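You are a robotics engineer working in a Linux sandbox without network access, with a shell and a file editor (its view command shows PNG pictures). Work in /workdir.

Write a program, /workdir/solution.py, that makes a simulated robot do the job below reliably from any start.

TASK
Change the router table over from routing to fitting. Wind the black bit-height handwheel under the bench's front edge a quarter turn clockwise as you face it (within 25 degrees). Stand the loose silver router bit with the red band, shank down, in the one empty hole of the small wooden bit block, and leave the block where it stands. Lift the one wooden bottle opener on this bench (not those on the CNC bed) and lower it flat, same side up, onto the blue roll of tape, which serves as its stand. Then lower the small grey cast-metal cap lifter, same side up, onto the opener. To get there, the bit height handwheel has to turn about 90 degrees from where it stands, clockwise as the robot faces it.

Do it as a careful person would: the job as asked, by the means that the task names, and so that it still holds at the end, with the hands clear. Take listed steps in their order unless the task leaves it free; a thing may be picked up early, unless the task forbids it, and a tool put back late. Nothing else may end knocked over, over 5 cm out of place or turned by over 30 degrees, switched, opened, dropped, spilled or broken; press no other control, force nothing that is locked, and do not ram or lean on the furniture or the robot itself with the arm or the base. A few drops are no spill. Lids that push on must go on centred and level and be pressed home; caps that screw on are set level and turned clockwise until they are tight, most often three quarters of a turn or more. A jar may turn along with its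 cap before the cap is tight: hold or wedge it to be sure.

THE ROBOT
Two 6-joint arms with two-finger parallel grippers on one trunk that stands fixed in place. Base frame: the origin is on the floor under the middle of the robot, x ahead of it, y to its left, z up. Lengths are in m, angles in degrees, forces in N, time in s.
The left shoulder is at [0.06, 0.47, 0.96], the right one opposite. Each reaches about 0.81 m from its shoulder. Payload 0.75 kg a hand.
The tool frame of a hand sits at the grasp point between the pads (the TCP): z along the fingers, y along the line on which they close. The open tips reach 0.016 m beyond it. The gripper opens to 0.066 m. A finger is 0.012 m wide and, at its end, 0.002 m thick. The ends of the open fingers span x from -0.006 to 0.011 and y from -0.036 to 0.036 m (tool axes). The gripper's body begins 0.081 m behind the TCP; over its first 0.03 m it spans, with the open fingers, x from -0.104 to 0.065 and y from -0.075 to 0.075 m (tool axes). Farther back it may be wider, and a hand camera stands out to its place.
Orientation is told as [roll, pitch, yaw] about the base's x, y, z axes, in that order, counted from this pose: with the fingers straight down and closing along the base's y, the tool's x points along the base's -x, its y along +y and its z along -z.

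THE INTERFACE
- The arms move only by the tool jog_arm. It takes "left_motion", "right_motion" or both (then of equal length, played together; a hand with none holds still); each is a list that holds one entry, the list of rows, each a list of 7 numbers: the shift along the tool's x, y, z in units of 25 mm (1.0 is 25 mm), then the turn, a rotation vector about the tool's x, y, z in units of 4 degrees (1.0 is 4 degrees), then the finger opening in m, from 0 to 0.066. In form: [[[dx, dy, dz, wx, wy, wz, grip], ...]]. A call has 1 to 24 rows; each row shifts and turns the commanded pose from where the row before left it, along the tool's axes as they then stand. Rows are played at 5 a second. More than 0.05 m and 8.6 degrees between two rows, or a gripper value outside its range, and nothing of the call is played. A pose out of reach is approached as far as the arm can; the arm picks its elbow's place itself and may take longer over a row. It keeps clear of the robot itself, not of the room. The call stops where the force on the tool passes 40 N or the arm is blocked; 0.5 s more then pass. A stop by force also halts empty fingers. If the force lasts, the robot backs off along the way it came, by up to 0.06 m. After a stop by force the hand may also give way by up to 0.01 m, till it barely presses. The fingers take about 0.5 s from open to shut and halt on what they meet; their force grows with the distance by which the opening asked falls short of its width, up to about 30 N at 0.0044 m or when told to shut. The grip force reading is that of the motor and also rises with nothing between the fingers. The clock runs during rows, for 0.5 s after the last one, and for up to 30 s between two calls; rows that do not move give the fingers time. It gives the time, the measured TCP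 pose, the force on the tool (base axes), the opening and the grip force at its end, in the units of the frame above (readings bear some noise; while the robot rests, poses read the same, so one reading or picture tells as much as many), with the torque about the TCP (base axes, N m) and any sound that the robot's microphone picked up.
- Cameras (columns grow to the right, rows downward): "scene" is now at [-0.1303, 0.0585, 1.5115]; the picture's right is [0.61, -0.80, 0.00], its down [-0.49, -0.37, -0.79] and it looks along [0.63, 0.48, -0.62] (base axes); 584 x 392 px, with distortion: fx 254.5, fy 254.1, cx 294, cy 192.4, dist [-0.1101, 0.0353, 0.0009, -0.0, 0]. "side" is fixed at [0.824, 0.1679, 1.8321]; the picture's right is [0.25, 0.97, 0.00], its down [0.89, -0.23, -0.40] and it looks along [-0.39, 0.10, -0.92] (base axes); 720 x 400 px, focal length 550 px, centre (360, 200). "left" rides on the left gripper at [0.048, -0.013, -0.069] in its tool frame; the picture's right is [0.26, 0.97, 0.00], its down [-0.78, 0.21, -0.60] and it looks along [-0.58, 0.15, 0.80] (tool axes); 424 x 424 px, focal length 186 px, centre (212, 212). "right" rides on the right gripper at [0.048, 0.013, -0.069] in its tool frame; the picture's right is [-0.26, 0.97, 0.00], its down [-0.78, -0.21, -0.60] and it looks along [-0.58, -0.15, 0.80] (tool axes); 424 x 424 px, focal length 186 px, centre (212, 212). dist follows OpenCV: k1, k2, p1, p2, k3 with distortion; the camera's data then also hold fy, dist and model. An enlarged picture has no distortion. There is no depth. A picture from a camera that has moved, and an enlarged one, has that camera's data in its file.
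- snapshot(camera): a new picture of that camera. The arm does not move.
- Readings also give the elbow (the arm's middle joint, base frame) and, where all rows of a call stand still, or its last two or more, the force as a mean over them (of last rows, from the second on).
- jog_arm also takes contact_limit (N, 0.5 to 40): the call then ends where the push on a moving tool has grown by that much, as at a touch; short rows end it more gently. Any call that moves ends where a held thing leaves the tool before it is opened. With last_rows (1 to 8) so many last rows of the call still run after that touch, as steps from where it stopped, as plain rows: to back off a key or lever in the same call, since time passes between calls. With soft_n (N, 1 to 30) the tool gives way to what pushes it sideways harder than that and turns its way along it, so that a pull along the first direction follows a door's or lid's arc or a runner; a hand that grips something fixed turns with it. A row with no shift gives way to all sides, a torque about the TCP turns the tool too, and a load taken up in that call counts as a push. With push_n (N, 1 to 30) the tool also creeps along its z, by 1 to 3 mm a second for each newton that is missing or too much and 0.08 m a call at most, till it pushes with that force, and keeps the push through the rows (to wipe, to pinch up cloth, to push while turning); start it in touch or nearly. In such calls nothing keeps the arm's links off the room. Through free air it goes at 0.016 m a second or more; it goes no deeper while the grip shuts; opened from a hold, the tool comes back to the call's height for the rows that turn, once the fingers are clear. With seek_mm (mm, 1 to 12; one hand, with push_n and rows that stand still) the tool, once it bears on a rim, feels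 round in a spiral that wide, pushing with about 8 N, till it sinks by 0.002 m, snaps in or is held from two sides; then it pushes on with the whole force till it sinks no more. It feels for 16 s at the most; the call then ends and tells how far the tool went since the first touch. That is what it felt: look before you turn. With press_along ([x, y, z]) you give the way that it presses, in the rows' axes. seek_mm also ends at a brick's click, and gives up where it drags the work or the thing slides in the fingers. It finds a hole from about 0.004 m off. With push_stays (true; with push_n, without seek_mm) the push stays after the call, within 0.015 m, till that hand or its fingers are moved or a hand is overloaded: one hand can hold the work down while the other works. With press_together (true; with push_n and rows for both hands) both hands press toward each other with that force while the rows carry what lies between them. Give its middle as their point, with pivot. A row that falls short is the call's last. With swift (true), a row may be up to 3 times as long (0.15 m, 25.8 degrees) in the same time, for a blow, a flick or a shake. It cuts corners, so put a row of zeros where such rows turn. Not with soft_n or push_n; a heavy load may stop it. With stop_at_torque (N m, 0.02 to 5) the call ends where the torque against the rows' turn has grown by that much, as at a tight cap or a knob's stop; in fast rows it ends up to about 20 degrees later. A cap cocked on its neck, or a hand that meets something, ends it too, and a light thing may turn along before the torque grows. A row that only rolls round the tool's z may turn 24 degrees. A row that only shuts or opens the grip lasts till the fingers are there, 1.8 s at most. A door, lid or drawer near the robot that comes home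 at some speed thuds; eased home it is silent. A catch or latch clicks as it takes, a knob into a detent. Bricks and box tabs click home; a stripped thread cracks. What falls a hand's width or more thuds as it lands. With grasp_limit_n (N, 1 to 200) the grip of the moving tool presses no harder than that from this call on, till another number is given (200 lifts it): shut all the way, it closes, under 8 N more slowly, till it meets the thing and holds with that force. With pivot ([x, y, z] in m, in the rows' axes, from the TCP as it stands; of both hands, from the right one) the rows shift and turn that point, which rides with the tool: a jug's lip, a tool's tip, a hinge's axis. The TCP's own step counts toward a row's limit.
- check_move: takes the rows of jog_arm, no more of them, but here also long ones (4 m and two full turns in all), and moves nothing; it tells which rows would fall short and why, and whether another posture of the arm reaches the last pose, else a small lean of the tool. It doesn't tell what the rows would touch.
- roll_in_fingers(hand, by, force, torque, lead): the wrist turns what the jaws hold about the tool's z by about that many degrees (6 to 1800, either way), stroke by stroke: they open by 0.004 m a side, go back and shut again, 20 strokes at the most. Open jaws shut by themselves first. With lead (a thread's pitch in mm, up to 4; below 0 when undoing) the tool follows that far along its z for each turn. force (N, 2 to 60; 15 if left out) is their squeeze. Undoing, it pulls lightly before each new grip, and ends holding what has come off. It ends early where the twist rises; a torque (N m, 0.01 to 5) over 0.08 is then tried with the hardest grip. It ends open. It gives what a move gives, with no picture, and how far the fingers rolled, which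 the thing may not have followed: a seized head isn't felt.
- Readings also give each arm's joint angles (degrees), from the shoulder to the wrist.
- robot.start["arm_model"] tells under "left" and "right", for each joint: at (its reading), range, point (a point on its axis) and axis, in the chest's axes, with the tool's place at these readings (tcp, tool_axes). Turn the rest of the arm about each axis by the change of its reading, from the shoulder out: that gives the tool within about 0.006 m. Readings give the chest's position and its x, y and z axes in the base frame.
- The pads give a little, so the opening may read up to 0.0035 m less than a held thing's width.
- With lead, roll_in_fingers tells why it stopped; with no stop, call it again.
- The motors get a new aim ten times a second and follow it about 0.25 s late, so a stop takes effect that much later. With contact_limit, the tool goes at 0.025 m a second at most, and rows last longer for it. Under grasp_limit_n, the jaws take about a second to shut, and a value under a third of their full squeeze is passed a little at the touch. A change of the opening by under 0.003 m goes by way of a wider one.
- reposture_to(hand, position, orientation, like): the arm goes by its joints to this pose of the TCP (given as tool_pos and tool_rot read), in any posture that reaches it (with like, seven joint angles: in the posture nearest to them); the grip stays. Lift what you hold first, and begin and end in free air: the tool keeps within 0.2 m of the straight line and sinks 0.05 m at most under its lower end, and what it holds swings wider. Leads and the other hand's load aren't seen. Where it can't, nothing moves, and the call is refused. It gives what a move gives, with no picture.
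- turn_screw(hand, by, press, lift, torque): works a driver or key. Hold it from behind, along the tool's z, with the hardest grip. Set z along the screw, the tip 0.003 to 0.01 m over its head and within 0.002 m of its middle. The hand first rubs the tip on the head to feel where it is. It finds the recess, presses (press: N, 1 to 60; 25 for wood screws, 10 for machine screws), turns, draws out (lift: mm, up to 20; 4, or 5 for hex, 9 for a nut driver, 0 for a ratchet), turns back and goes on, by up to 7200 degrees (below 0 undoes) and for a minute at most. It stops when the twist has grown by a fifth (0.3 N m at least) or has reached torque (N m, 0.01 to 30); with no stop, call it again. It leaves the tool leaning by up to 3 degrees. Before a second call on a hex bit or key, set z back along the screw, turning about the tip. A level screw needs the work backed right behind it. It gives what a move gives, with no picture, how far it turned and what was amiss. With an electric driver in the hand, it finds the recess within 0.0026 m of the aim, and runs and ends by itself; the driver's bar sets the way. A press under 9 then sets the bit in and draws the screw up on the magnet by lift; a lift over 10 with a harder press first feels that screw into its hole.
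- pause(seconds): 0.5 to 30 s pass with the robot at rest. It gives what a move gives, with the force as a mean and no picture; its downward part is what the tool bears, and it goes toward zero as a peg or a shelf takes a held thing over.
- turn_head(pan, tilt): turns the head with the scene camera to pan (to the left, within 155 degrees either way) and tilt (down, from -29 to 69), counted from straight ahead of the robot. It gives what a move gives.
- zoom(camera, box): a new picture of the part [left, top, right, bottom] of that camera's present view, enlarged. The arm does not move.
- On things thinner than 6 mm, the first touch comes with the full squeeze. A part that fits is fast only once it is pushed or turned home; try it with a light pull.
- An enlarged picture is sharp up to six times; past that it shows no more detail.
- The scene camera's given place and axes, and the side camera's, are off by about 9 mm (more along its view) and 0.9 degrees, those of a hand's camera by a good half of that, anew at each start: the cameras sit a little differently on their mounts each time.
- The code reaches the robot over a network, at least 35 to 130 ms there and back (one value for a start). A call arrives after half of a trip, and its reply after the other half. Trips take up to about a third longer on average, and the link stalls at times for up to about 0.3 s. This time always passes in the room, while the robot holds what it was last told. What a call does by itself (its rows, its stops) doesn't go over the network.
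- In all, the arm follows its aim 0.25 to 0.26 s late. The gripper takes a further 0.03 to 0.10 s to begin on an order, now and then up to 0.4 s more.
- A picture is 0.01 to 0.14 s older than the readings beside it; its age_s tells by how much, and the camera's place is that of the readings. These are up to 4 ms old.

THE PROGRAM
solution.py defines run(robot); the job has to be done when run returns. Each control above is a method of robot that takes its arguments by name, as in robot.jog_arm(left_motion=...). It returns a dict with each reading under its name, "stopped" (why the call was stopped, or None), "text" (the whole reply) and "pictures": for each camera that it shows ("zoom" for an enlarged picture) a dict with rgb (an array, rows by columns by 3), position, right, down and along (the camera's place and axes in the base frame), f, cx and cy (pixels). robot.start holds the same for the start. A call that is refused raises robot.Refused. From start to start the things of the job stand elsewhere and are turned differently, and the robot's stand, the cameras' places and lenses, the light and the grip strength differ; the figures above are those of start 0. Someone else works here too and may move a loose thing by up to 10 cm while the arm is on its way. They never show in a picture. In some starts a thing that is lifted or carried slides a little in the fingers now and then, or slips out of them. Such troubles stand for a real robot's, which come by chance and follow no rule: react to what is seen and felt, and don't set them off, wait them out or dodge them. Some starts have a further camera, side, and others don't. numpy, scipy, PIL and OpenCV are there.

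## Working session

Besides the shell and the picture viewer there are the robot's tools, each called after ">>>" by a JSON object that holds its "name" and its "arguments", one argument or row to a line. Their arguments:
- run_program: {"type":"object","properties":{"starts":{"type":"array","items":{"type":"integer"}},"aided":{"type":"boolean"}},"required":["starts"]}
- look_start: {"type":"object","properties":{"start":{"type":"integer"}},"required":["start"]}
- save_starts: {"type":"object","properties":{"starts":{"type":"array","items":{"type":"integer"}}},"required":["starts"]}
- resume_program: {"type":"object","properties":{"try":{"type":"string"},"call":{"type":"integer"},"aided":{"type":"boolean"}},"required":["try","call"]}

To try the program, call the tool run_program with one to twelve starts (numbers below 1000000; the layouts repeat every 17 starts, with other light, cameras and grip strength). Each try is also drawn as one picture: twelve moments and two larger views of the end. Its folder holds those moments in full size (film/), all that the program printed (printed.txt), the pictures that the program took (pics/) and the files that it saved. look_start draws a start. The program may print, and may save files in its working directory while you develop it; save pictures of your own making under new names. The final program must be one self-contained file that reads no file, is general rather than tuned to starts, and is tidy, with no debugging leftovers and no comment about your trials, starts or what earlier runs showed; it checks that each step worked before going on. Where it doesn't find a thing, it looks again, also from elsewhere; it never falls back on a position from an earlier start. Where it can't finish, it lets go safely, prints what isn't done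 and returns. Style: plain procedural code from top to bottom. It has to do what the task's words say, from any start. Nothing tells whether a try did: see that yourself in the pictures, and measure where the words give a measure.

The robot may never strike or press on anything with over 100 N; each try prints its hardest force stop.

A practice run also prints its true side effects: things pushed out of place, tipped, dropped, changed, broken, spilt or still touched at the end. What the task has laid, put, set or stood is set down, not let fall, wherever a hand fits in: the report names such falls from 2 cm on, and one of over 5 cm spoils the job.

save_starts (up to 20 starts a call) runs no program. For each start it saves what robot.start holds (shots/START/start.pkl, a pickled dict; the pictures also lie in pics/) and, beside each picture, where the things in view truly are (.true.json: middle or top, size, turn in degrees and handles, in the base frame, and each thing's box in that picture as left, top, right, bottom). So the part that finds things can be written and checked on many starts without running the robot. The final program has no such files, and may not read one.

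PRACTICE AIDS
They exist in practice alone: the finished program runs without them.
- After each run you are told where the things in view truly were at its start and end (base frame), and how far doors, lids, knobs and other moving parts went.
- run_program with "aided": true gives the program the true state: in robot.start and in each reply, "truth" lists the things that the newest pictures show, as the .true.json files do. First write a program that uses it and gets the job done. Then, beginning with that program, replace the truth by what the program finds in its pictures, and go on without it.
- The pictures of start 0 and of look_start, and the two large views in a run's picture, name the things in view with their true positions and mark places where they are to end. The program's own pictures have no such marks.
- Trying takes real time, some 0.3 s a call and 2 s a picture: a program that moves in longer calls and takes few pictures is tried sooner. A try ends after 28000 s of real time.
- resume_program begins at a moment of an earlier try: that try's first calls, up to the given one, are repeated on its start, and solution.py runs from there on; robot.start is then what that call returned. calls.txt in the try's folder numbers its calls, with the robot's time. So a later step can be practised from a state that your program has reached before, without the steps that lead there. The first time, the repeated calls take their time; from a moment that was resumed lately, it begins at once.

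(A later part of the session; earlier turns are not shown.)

View /workdir/runs/037_start3401/film.png

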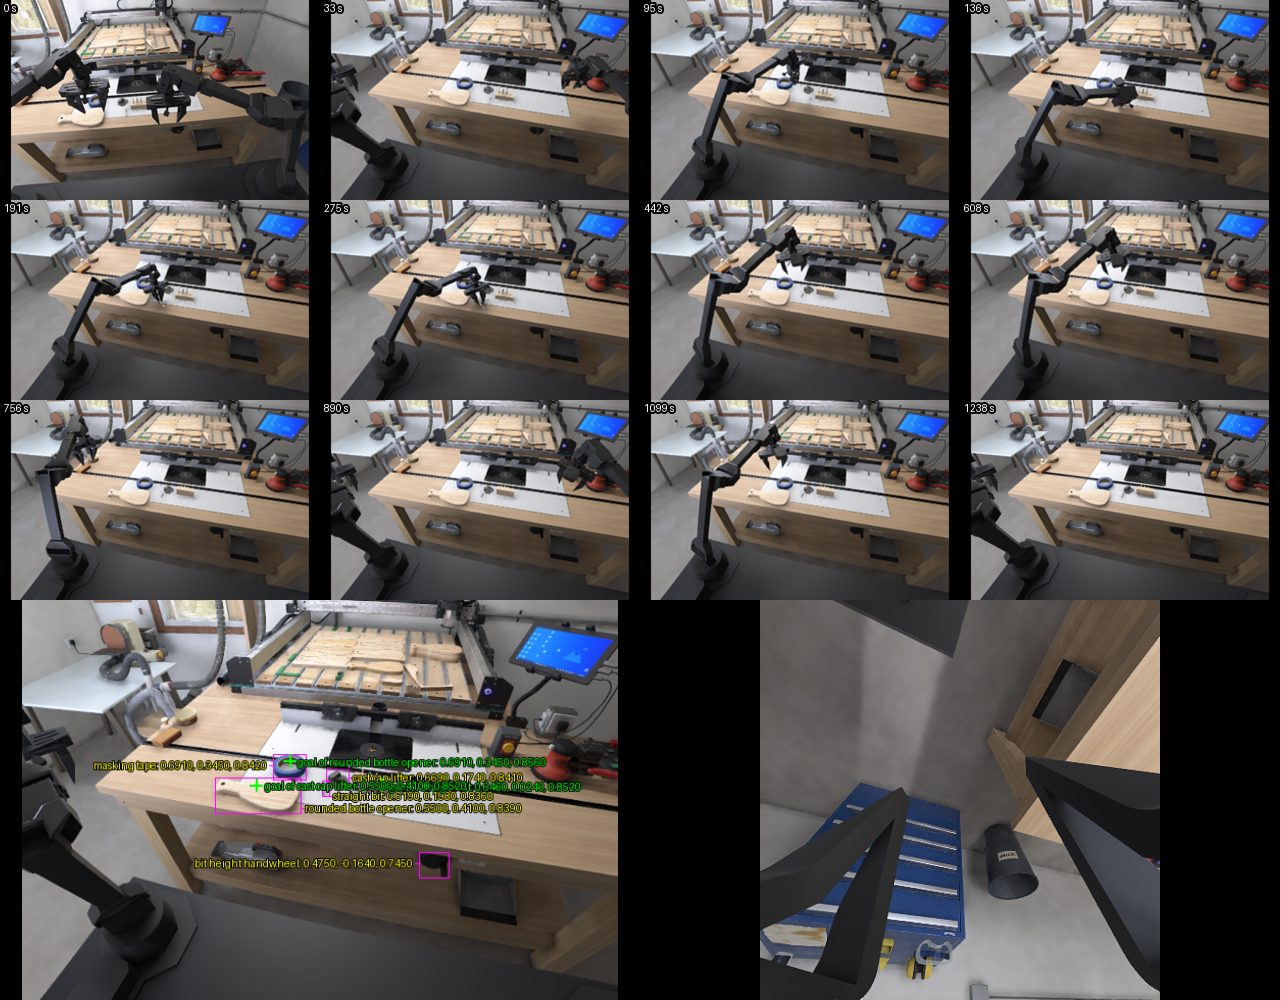

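```bash
cd /workdir; wc -l src/*.py; cat src/h_steps.py | sed -n 1,520p
```

```text
  112 src/a_geom.py
  213 src/b_motion.py
  188 src/c_vision.py
  153 src/d_world.py
   51 src/e_things.py
  331 src/f_find.py
  190 src/g_plan.py
  519 src/h_steps.py
 1757 total


# ---------------------------------------------------------------- taking and setting down

PADS_GIVE = 0.001
# Where to look for a thing in the fingers: in its place, slid along the pads, or swung between them.
SLIPS = np.array([rigid(0.007 * way) for way in (0 * X, Z, -Z, X, -X)] + [turn(Y, 12), turn(Y, -12)])


def reach_over(job, arm, pose):
    """Clears the other arm away and brings this one, calibrated, high over the pose."""
    for other in job["arms"]:
        if other is not arm:
            park(other)
    if not calibrate(arm):
        return False
    arm["grip"] = OPEN
    arrived = travel(arm, pose)
    if arrived and not arm["in_step"]:
        get_in_step(arm)
    return arrived


def still_holds(arm):
    return arm["width"] > 0.003


def measure_load(arm, view):
    """Notes how the held thing has slid and turned in the fingers; tells whether it is seen there."""
    name, tool = arm["holds"], tool_pose(arm)
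    axes, lever = tool[:3, :3], tool[:3, :3] @ (arm["load"][:3, 3] - FINGERTIP)
    ways = np.block([[axes, np.cross(axes.T, lever).T], [np.zeros((3, 3)), axes]])
    spread, best = ways * [0.003, 0.001, 0.003, 0.03, 0.07, 0.03], SURE[name]
    for guess in tool @ SLIPS @ arm["load"]:
        score, pose = match(view, name, guess, spread)
        if score > best:
            best, arm["load"] = score, inv(tool) @ pose
        if best > SURE[name] + 0.1:
            break
    keep("load " + name, view, guess=guess, pose=tool @ arm["load"], tool=tool, score=best)  #D
    return best > SURE[name]


def look_at_load(arm):
    if still_holds(arm):
        view = look_from_hand(arm)
        measure_load(arm, zoom(view, (tool_pose(arm) @ arm["load"])[:3, 3], 0.13) if arm["holds"] == "bit" else view)


def release(arm):
    """Opens the fingers just clear of what they hold and draws them up from it."""
    arm["holds"] = None
    set_grip(arm, min(OPEN, arm["width"] + PADS_GIVE + LEAVING_GAP))
    move(arm, raised(tool_pose(arm), 0.026), 0.008, within=0.008)


def approach(job, arm, name, grasp):
    """Brings the fingers to just over their place on the thing, if it is still there; tells whether they got there."""
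    planned = job["things"][name] @ grasp["pose"]
    if not reach_over(job, arm, planned):
        return False
    move(arm, overhead(arm, planned @ rigid(-0.025 * Z), planned[2, 3] + 0.045), within=0.02)
    if not confirm(job, look_from_hand(arm), name):
        del job["things"][name]
        look_around(job, [name])
        return False
    arm["grip"] = min(OPEN, grasp["gape"] + TAKING_GAP)
    return move(arm, raised(job["things"][name] @ grasp["pose"], SOLIDS[name][-1][2] + 0.004), within=0.0025)


def grip(job, arm, name, grasp):
    """Lowers the fingers round the thing and shuts them; tells whether they have it."""
    move(arm, job["things"][name] @ grasp["pose"], 0.008, within=0.0015, attempts=3)
    set_grip(arm, 0)
    log("gripped", name, arm["width"], arm["reading"][arm["hand"] + "_grasp_force"])  #D
    if abs(arm["width"] + PADS_GIVE - grasp["width"]) > 0.001 + 0.09 * grasp["width"]:
        release(arm)
        return False
    job["things"][name] = job["things"][name] @ grasp["pose"] @ inv(grasp["held"])
    load = inv(tool_pose(arm)) @ job["things"][name]
    arm.update(holds=name, load=load, first_load=load)
    return True


def lift(arm):
    """Lifts the gripped thing a little and tells whether it sits firmly; if not, it is let down again."""
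    gripped, long = tool_pose(arm), arm["holds"] == "opener"
    move(arm, raised(gripped, 0.026 if long else 0.015), 0.008, within=0.008)
    look_at_load(arm)
    log("lifted", arm["holds"], arm["width"], np.degrees(np.arccos((tool_pose(arm) @ arm["load"])[2, 2])))  #D
    if still_holds(arm) and not (long and (inv(arm["first_load"]) @ arm["load"])[2, 0] < -0.065):
        return True
    if still_holds(arm):
        move(arm, gripped, 0.006, attempts=1)
    release(arm)
    return False


def swivel(job, arm, goal):
    """Turns the gripped opener where it lies, about its wide end."""
    pivot = rigid(OPENER_PIVOT)
    poses = line(job["things"]["opener"] @ pivot, goal @ pivot, 0.005) @ inv(arm["load"] @ pivot)
    follow(arm, raised(poses, 0.003), 0.008)
    job["things"]["opener"] = goal
    release(arm)


def kept_level(arm, poses):
    """The tool's poses tipped so that the held thing stays as level as the elbow and the wrist allow."""
    ups = (poses @ arm["load"])[:, :3, 2]
    least_bends = np.minimum([STRETCHED, 18], joints_for(arm, poses)[:, [2, 4]].min(0) - 3)
    for share in (1, 0.7, 0.4):
        tipped = np.array([nudged(pose, np.r_[0, 0, 0, share * np.cross(up, Z)]) for pose, up in zip(poses, ups)])
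        joints = joint_path(arm, tipped)
        if (joints[:, [2, 4]] > least_bends).all() and (abs(joints[:, 3:]) < MOST[3:]).all():
            return tipped
    return poses


def carrying_path(job, arm, goal, gap):
    """Tool poses that take the held thing to over its goal, no higher than it takes to clear the things on the way."""
    ground, end = obstacles(job, [arm["holds"]]), goal @ inv(arm["load"])
    points = np.vstack([hand_points(arm["width"]), carried(arm["load"], body_of(arm["holds"]))])
    postures = np.linspace(arm["joints"], joints_for(arm, end))
    poses = np.array([true_pose(arm, joints, arm["errors"]) for joints in postures])
    if arm["holds"] != "bit":
        poses = kept_level(arm, poses)
    heights = []
    for pose in poses:
        beside, above = gaps(ground, carried(pose, points))
        heights.append(pose[2, 3] + gap - min(above[beside < 0.025].min(initial=1), above[0].min()))
    way = np.cumsum([0] + [distance(a, b) for a, b in zip(poses, poses[1:])])
    heights = (np.array(heights) - 0.6 * abs(way - way[:, None])).max(1)
    reach = max(EASY_REACH, *[norm(shoulder_to_wrist(arm, pose)) for pose in (poses[0], end)])
    poses = [at_height(arm, pose, height, reach) for pose, height in zip(poses, heights)]
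    return np.array(line(tool_pose(arm), poses[0], 0.005) + poses)


def follow_watchfully(arm, poses, step):
    """Looks at the opener after every short stretch and stops if it has sagged, before it sweeps anything along."""
    load = arm["load"]
    way = np.cumsum(norm(np.diff(poses @ load @ [*OPENER_END, 1], axis=0), axis=1))
    for stretch in np.split(poses, np.flatnonzero(np.diff(way // 0.035)) + 2):
        if not follow(arm, stretch, step):
            return False
        look_at_load(arm)
        log("  sag", distance(load, arm["load"]), distance(arm["first_load"], arm["load"]), arm["width"], (tool_pose(arm) @ arm["load"] @ [*OPENER_END, 1])[:3])  #D
        if distance(load, arm["load"]) > 0.011:
            return False
    return True


def hangs_loose(arm):
    return arm["holds"] == "opener" and distance(arm["load"], arm["first_load"]) > 0.033


def carry(job, arm, goal):
    """Takes the held thing to just over its goal; tells whether it got there."""
    lead = follow_watchfully if arm["holds"] == "opener" else follow
    for step in (0.02, 0.012, 0.006):
        if still_holds(arm) and not hangs_loose(arm) and lead(arm, carrying_path(job, arm, goal, 0.02), step):
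            return still_holds(arm)
    return False


def set_down(job, arm, goal):
    """Lowers the held thing onto its goal and lets go when it rests there."""
    look_at_load(arm)
    end = goal @ inv(arm["load"])
    move(arm, raised(end, 0.007), 0.008, within=0.003)
    if still_holds(arm):
        move(arm, raised(end, -0.003), 0.004, within=0.007, attempts=2)
    job["things"][arm["holds"]] = goal
    release(arm)


def put_back(job, arm):
    """Lays what the hand holds back where it was taken from; an opener that hangs loose is let down where it is."""
    if arm["holds"] and still_holds(arm):
        place = job["things"][arm["holds"]]
        if not carry(job, arm, place) and hangs_loose(arm):
            place = settled(job, "opener", tool_pose(arm) @ arm["load"])
        if still_holds(arm):
            set_down(job, arm, place)
    arm["holds"] = None


def fetch(job, needed, plan_for):
    """Takes a thing in hand, after any shifting that its plan asks for first. Gives the arm and the goal."""
    for _ in range(8):
        plan = plan_for(job) if look_around(job, needed) else NO_PLAN
        if plan is NO_PLAN:
            break
        way, arm, name, grasp, goal = (plan[key] for key in ("way", "arm", "name", "grasp", "goal"))
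        log("PLAN", name, way, plan["merit"], arm["hand"], grasp["tag"], goal[:3, 3], round(bearing(goal[:2, 0])), plan["why"])  #D
        job["tried"] = job["tried"] + [name] if way == "place" else []
        if not (approach(job, arm, name, grasp) and grip(job, arm, name, grasp)):
            continue
        if way == "swivel":
            swivel(job, arm, goal)
        elif lift(arm):
            if way == "place":
                return arm, goal
            if carry(job, arm, goal):
                set_down(job, arm, goal)
            put_back(job, arm)
    return None, None


def bring(job, arm, support, goal):
    """Carries the held thing over its goal, and follows its support if that has been moved. Gives the goal or None."""
    for _ in range(3):
        if comfort(arm, goal @ inv(arm["load"])) == -np.inf or not carry(job, arm, goal):
            break
        before = job["things"][support]
        view = screened(job["scene"], [carried(tool_pose(arm), points) for points in screens_of(arm) + [HAND_BODY]])
        if not confirm(job, view, support):
            seek(job, view, [zoom(view, before[:3, 3], 0.42)], support)
        shift = carried(job["things"][support] @ inv(before), goal[:3, 3]) - goal[:3, 3]
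        log("support moved", shift * 1e3)  #D
        goal = rigid(shift) @ goal
        if norm(shift) < 0.01:
            return goal
    return None


# ---------------------------------------------------------------- the handwheel

WHEEL_HUB = np.array([-0.441, -0.24, -0.085])
CRANK = 0.028


def on_wheel(angle, radius):
    """A point in the handle's plane, at an angle counted clockwise from the top."""
    return WHEEL_HUB + carried(turn(X, angle), radius * Z)


def handle_score(view, angle):
    """How clearly the outline of the wheel's handle shows at this angle, from 0 to 1."""
    handle = rigid(on_wheel(angle, CRANK)) @ turn(Y, -90)
    eye = carried(inv(handle), view["pose"][:3, 3])
    edges = np.vstack([rod_edges(0.0085, -0.016, 0.004, eye, 0.0015),
                       rim_edges(0.006, 0.0077, eye * np.sign(0.0077 - eye[2]), 0.0005)])
    _, offsets, strength = edge_strengths(view, view["pose"], edges_moved(handle, edges), 6)
    nearness = np.exp(-(offsets * norm(eye) / view["f"] / 0.0015) ** 2)
    return (np.minimum(np.nan_to_num(strength) / 0.08, 1) * nearness).max(1).mean()


def wheel_outlooks(job):
    for arm in job["arms"]:
        park(arm)
    yield job["scene"]
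    arm = min(job["arms"], key=lambda arm: norm(shoulder_of(arm) - WHEEL_HUB))
    for aside in (0.08, -0.08):
        if reach_over(job, arm, hover_pose(arm, WHEEL_HUB + aside * Y)):
            yield look_from_hand(arm)


def handle_angle(job):
    """Where the wheel's handle stands, seen from the head or else from a hand; None if neither shows it."""
    angles = np.arange(-90, 270, 2)
    for view in wheel_outlooks(job):
        close = zoom(view, WHEEL_HUB, 0.14)
        keep("wheel", close)  #D
        close["light"] = np.sqrt(close["light"])
        scores = [handle_score(close, angle) for angle in angles]
        log("wheel", angles[np.argmax(scores)], max(scores))  #D
        if max(scores) > 0.8:
            return angles[np.argmax(scores)]
    return None


def winding_path(attitude, start, end):
    """Tool poses that come down beside the handle and lead it round with the fingertips behind it."""
    tip = attitude @ rigid(0.004 * Z - FINGERTIP)
    arc = [rigid(on_wheel(angle - 26, np.interp(angle, (0, 90), (CRANK - 0.003, CRANK + 0.002)))) @ tip
           for angle in np.linspace(start, end, 10)]
    beside = rigid(carried(turn(X, start), 0.012 * Y)) @ arc[0]
    return [beside @ rigid(-0.04 * Z), beside, *arc]


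def plan_winding(job, start, end):
    ground = obstacles(job)
    angles = np.array(list(itertools.product(range(-30, 1, 10), range(-40, 6, 5), range(0, 360, 15))))
    paths = np.array([winding_path(turn(X, roll) @ turn(Y, lean) @ turn(Z, yaw) @ FINGERS_DOWN, start, end)
                      for roll, lean, yaw in angles])
    ease = np.array([comfort(arm, paths).min(1) for arm in job["arms"]])
    costs = abs(angles[:, 0] + 10) / 200 + abs(angles[:, 1]) / 300 + (angles[:, 2] % 90 > 0) / 10
    merit, index = best_of(ease, costs, lambda _, i: min(hand_room(ground, pose, 0.004) for pose in paths[i, 1::5]))
    log("plan wheel", merit, index and (index[0], angles[index[1]]))  #D
    return index and (job["arms"][index[0]], paths[index[1]])


def push_handle(job, arm, path):
    if not reach_over(job, arm, path[0]):
        return
    look_from_hand(arm)
    arm["grip"] = 0.004
    if move(arm, path[0]):
        if move(arm, path[1], 0.012):
            follow(arm, path[2:], 0.006)
        move(arm, tool_pose(arm) @ rigid(-0.04 * Z), 0.012, within=0.02)
    travel(arm, path[0])


def wind_wheel(job):
    angle = handle_angle(job)
    if angle is None:
        return
    start = job.setdefault("first_angle", angle)
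    plan = wrapped(angle - start) < 85 and plan_winding(job, angle, start + 92)
    if plan:
        push_handle(job, *plan)


def wheel_is_wound(job):
    angle = handle_angle(job) if "first_angle" in job else None
    return angle is not None and 75 < wrapped(angle - job["first_angle"]) < 115


# ---------------------------------------------------------------- the bit

HOVER, PRESS, LET_GO_DEPTH = 0.004, 0.004, 0.015


def plan_bit(job):
    """The bit may stand turned any way, but the hand should not come from where the other bits hide the hole."""
    turns = np.arange(-180, 180, 5)
    goals = job["things"]["block"] @ rigid(HOLE - LET_GO_DEPTH * Z) @ turn(Z, turns) @ inv(BIT_AXIS)
    return plan_transfer(job, job, "bit", goals, np.interp(abs(turns), (25, 60), (2, 0)))


def band_depth(view, block):
    """How deep the bit stands in the hole, told by the height at which its red band shows over it."""
    mouth = carried(block, HOLE)
    toward = carried(turn(Z, bearing(view["pose"][:3, 3] - mouth)), X)
    depths = np.arange(-0.01, HOLE_DEPTH + 0.008, 0.0005)
    strip = (mouth + np.pi / 4 * BAND_RADIUS * toward + ((BAND_LOW + BAND_HIGH) / 2 - depths)[:, None, None] * Z
             + np.linspace(-0.005, 0.005, 20)[:, None] * np.cross(Z, toward))
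    red = np.convolve(redness(sample(view["light"], project(view, strip)), view["white"]).mean(1), [0.1] * 10, "same")
    log("  band", red.max(), depths[red.argmax()])  #D
    return depths[red.argmax()] if red.max() > 0.15 else -np.inf


def tip_over_hole(arm, block):
    return (inv(block) @ tool_pose(arm) @ arm["load"] @ BIT_AXIS)[:3, 3] - HOLE


def sight_block(arm, guess):
    """The block's pose as this hand sees it past the held bit, or None; and how deep the bit shows in it."""
    close = zoom(look_from_hand(arm), carried(guess, HOLE + 0.005 * Z), 0.11)
    bit = carried(tool_pose(arm) @ arm["load"] @ BIT_AXIS, prism_points(circle(0, 0, SHANK_RADIUS), 0, BAND_HIGH))
    spread = np.diag([0.003, 0.003, 0.001, 0.002, 0.002, 0.03])
    score, block = match(screened(close, [bit]), "block", levelled(guess), spread)
    keep("sight", close, guess=guess, pose=block)  #D
    if score < SURE["block"] or not still_holds(arm):
        return None, 0
    if tip_over_hole(arm, block)[2] > -0.0003:
        measure_load(arm, close)
    return block, band_depth(close, block)


def insert(job, arm, goal):
    """Aims the shank at the hole and lowers it lightly, again and again until it sinks in; tells whether it did."""
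    block, aim, height, before = job["things"]["block"], np.zeros(3), 2 * HOVER, np.inf
    at_mouth = raised(inv(block) @ goal, LET_GO_DEPTH)
    for _ in range(60):
        pose = block @ rigid(aim + height * Z) @ at_mouth @ inv(arm["load"])
        move(arm, pose, 0.003, attempts=1)
        block, depth = sight_block(arm, block)
        if block is None:
            break
        tip = tip_over_hole(arm, block)
        log("TIP", height, tip * 1e3, np.degrees((inv(block) @ tool_pose(arm) @ arm["load"] @ BIT_AXIS)[:2, 2]), "aim", aim[:2] * 1e3, "depth", depth)  #D
        if min(depth, -tip[2]) > LET_GO_DEPTH - 0.004:
            return True
        if height > 0:
            if norm(tip - aim - height * Z) > 0.002:
                adjust_trim(arm)
            height = -PRESS if norm(tip[:2]) < 0.003 and tip[2] < 0.007 else HOVER
        elif tip[2] < min(-0.0015, before - 0.001) and depth > -tip[2] - 0.005:
            height = max(tip[2] - 0.008, -LET_GO_DEPTH)
        else:
            aim, height = np.clip(aim - 0.5 * tip * [1, 1, 0], -0.002, 0.002), HOVER
        before = tip[2]
    return False


def seat_bit(job):
    arm, goal = fetch(job, ["bit", "block"], plan_bit)
    if arm is None:
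        return
    goal = bring(job, arm, "block", goal)
    if goal is not None and insert(job, arm, goal):
        release(arm)
        del job["things"]["bit"]
    put_back(job, arm)
    park(arm)


def bit_is_seated(job):
    if not look_around(job, ["block"]):
        return False
    close = zoom(job["scene"], carried(job["things"]["block"], HOLE), SPAN["bit"])
    keep("seated", close)  #D
    return band_depth(close, job["things"]["block"]) > HOLE_DEPTH - 0.004


# ---------------------------------------------------------------- the stack

TURNS = np.arange(-180, 180, 10)


def poses_at(place, thing):
    return rigid(place) @ turn(Z, bearing(thing[:2, 0]) + TURNS)


def plan_lifter(job, later=None):
    things = (later or job)["things"]
    goals = poses_at(things["opener"][:3, 3] + OPENER_HEIGHT * Z, things["lifter"])
    return plan_transfer(job, later or job, "lifter", goals, abs(TURNS) / 400)


def plan_opener(job):
    """A plan for the opener, or first for laying the cap lifter aside if the opener would then be in its way."""
    things = job["things"]
    goals = poses_at(things["tape"][:3, 3] + TAPE_HEIGHT * Z, things["opener"])
    room = np.maximum(body_room(obstacles(job, ["opener", "tape"]), "opener", goals, 0.05), -5)
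    plan = plan_transfer(job, job, "opener", goals, abs(TURNS) / 400 + 0.4 * (1 - room))
    if plan["way"] == "place" and "lifter" in things:
        later = dict(job, things=dict(things, opener=plan["goal"]))
        early = plan_lifter(job, later)
        if early["way"] != "place" and early["merit"] > plan_lifter(later)["merit"] + 0.3:
            return early
    return plan


def stack(job, name, support, plan_for):
    things = job["things"]
    covered = name in things and support in things and things[name][2, 3] > things[support][2, 3] + 0.004
    arm, goal = fetch(job, [name] if covered else [name, support], plan_for)
    if arm is None:
        return
    goal = bring(job, arm, support, goal)
    if goal is not None:
        keep("s hover " + name, zoom(job["scene"], goal[:3, 3], 0.3), things=dict(job["things"]), pose=tool_pose(arm) @ arm["load"])  #D
        set_down(job, arm, goal)
    put_back(job, arm)
    park(arm)


def lies_on(job, name, support):
    if not look_around(job, [name]) or support not in job["things"]:
        return False
    offset = (job["things"][name] - job["things"][support])[:3, 3]
    return offset[2] > 0.01 and norm(offset[:2]) < 0.03


def lay_opener(job):
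    stack(job, "opener", "tape", plan_opener)


def opener_is_laid(job):
    return lies_on(job, "opener", "tape")


def lay_lifter(job):
    stack(job, "lifter", "opener", plan_lifter)


def lifter_is_laid(job):
    return lies_on(job, "lifter", "opener")


# ---------------------------------------------------------------- the job

STEPS = {"winding the handwheel a quarter turn": (wind_wheel, wheel_is_wound),
         "standing the bit in the block": (seat_bit, bit_is_seated),
         "laying the opener on the tape": (lay_opener, opener_is_laid),
         "laying the cap lifter on the opener": (lay_lifter, lifter_is_laid)}


def carry_out(job, attempt, is_done):
    for _ in range(6):
        attempt(job)
        if is_done(job):
            return True
    return False


def work(job):
    """Takes the steps in order as long as each is seen to have worked, and then looks them all over once more."""
    for arm in job["arms"]:
        park(arm)
    if not find_table(job):
        return
    look_around(job, list(SOLIDS))
    for step, (attempt, is_done) in STEPS.items():
        if not carry_out(job, attempt, is_done):
            break
        job["undone"].remove(step)
    job["undone"] = [step for step, (_, is_done) in STEPS.items() if not is_done(job)]


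def run(robot):
    robot = Spy(robot)  #D
    job = dict(robot=robot, things={}, tried=[], undone=list(STEPS))
    job["arms"] = [new_arm(robot, hand, job["things"]) for hand in SIDE]
    try:
        work(job)
    except robot.Refused as refusal:
        print("The robot refused a call:", refusal)
    for arm in job["arms"]:
        try:
            put_back(job, arm)
            park(arm)
        except robot.Refused as refusal:
            print("The", arm["hand"], "hand could not be cleared away:", refusal)
    print("Not seen done: " + "; ".join(job["undone"]) if job["undone"] else "The job is done.")
```

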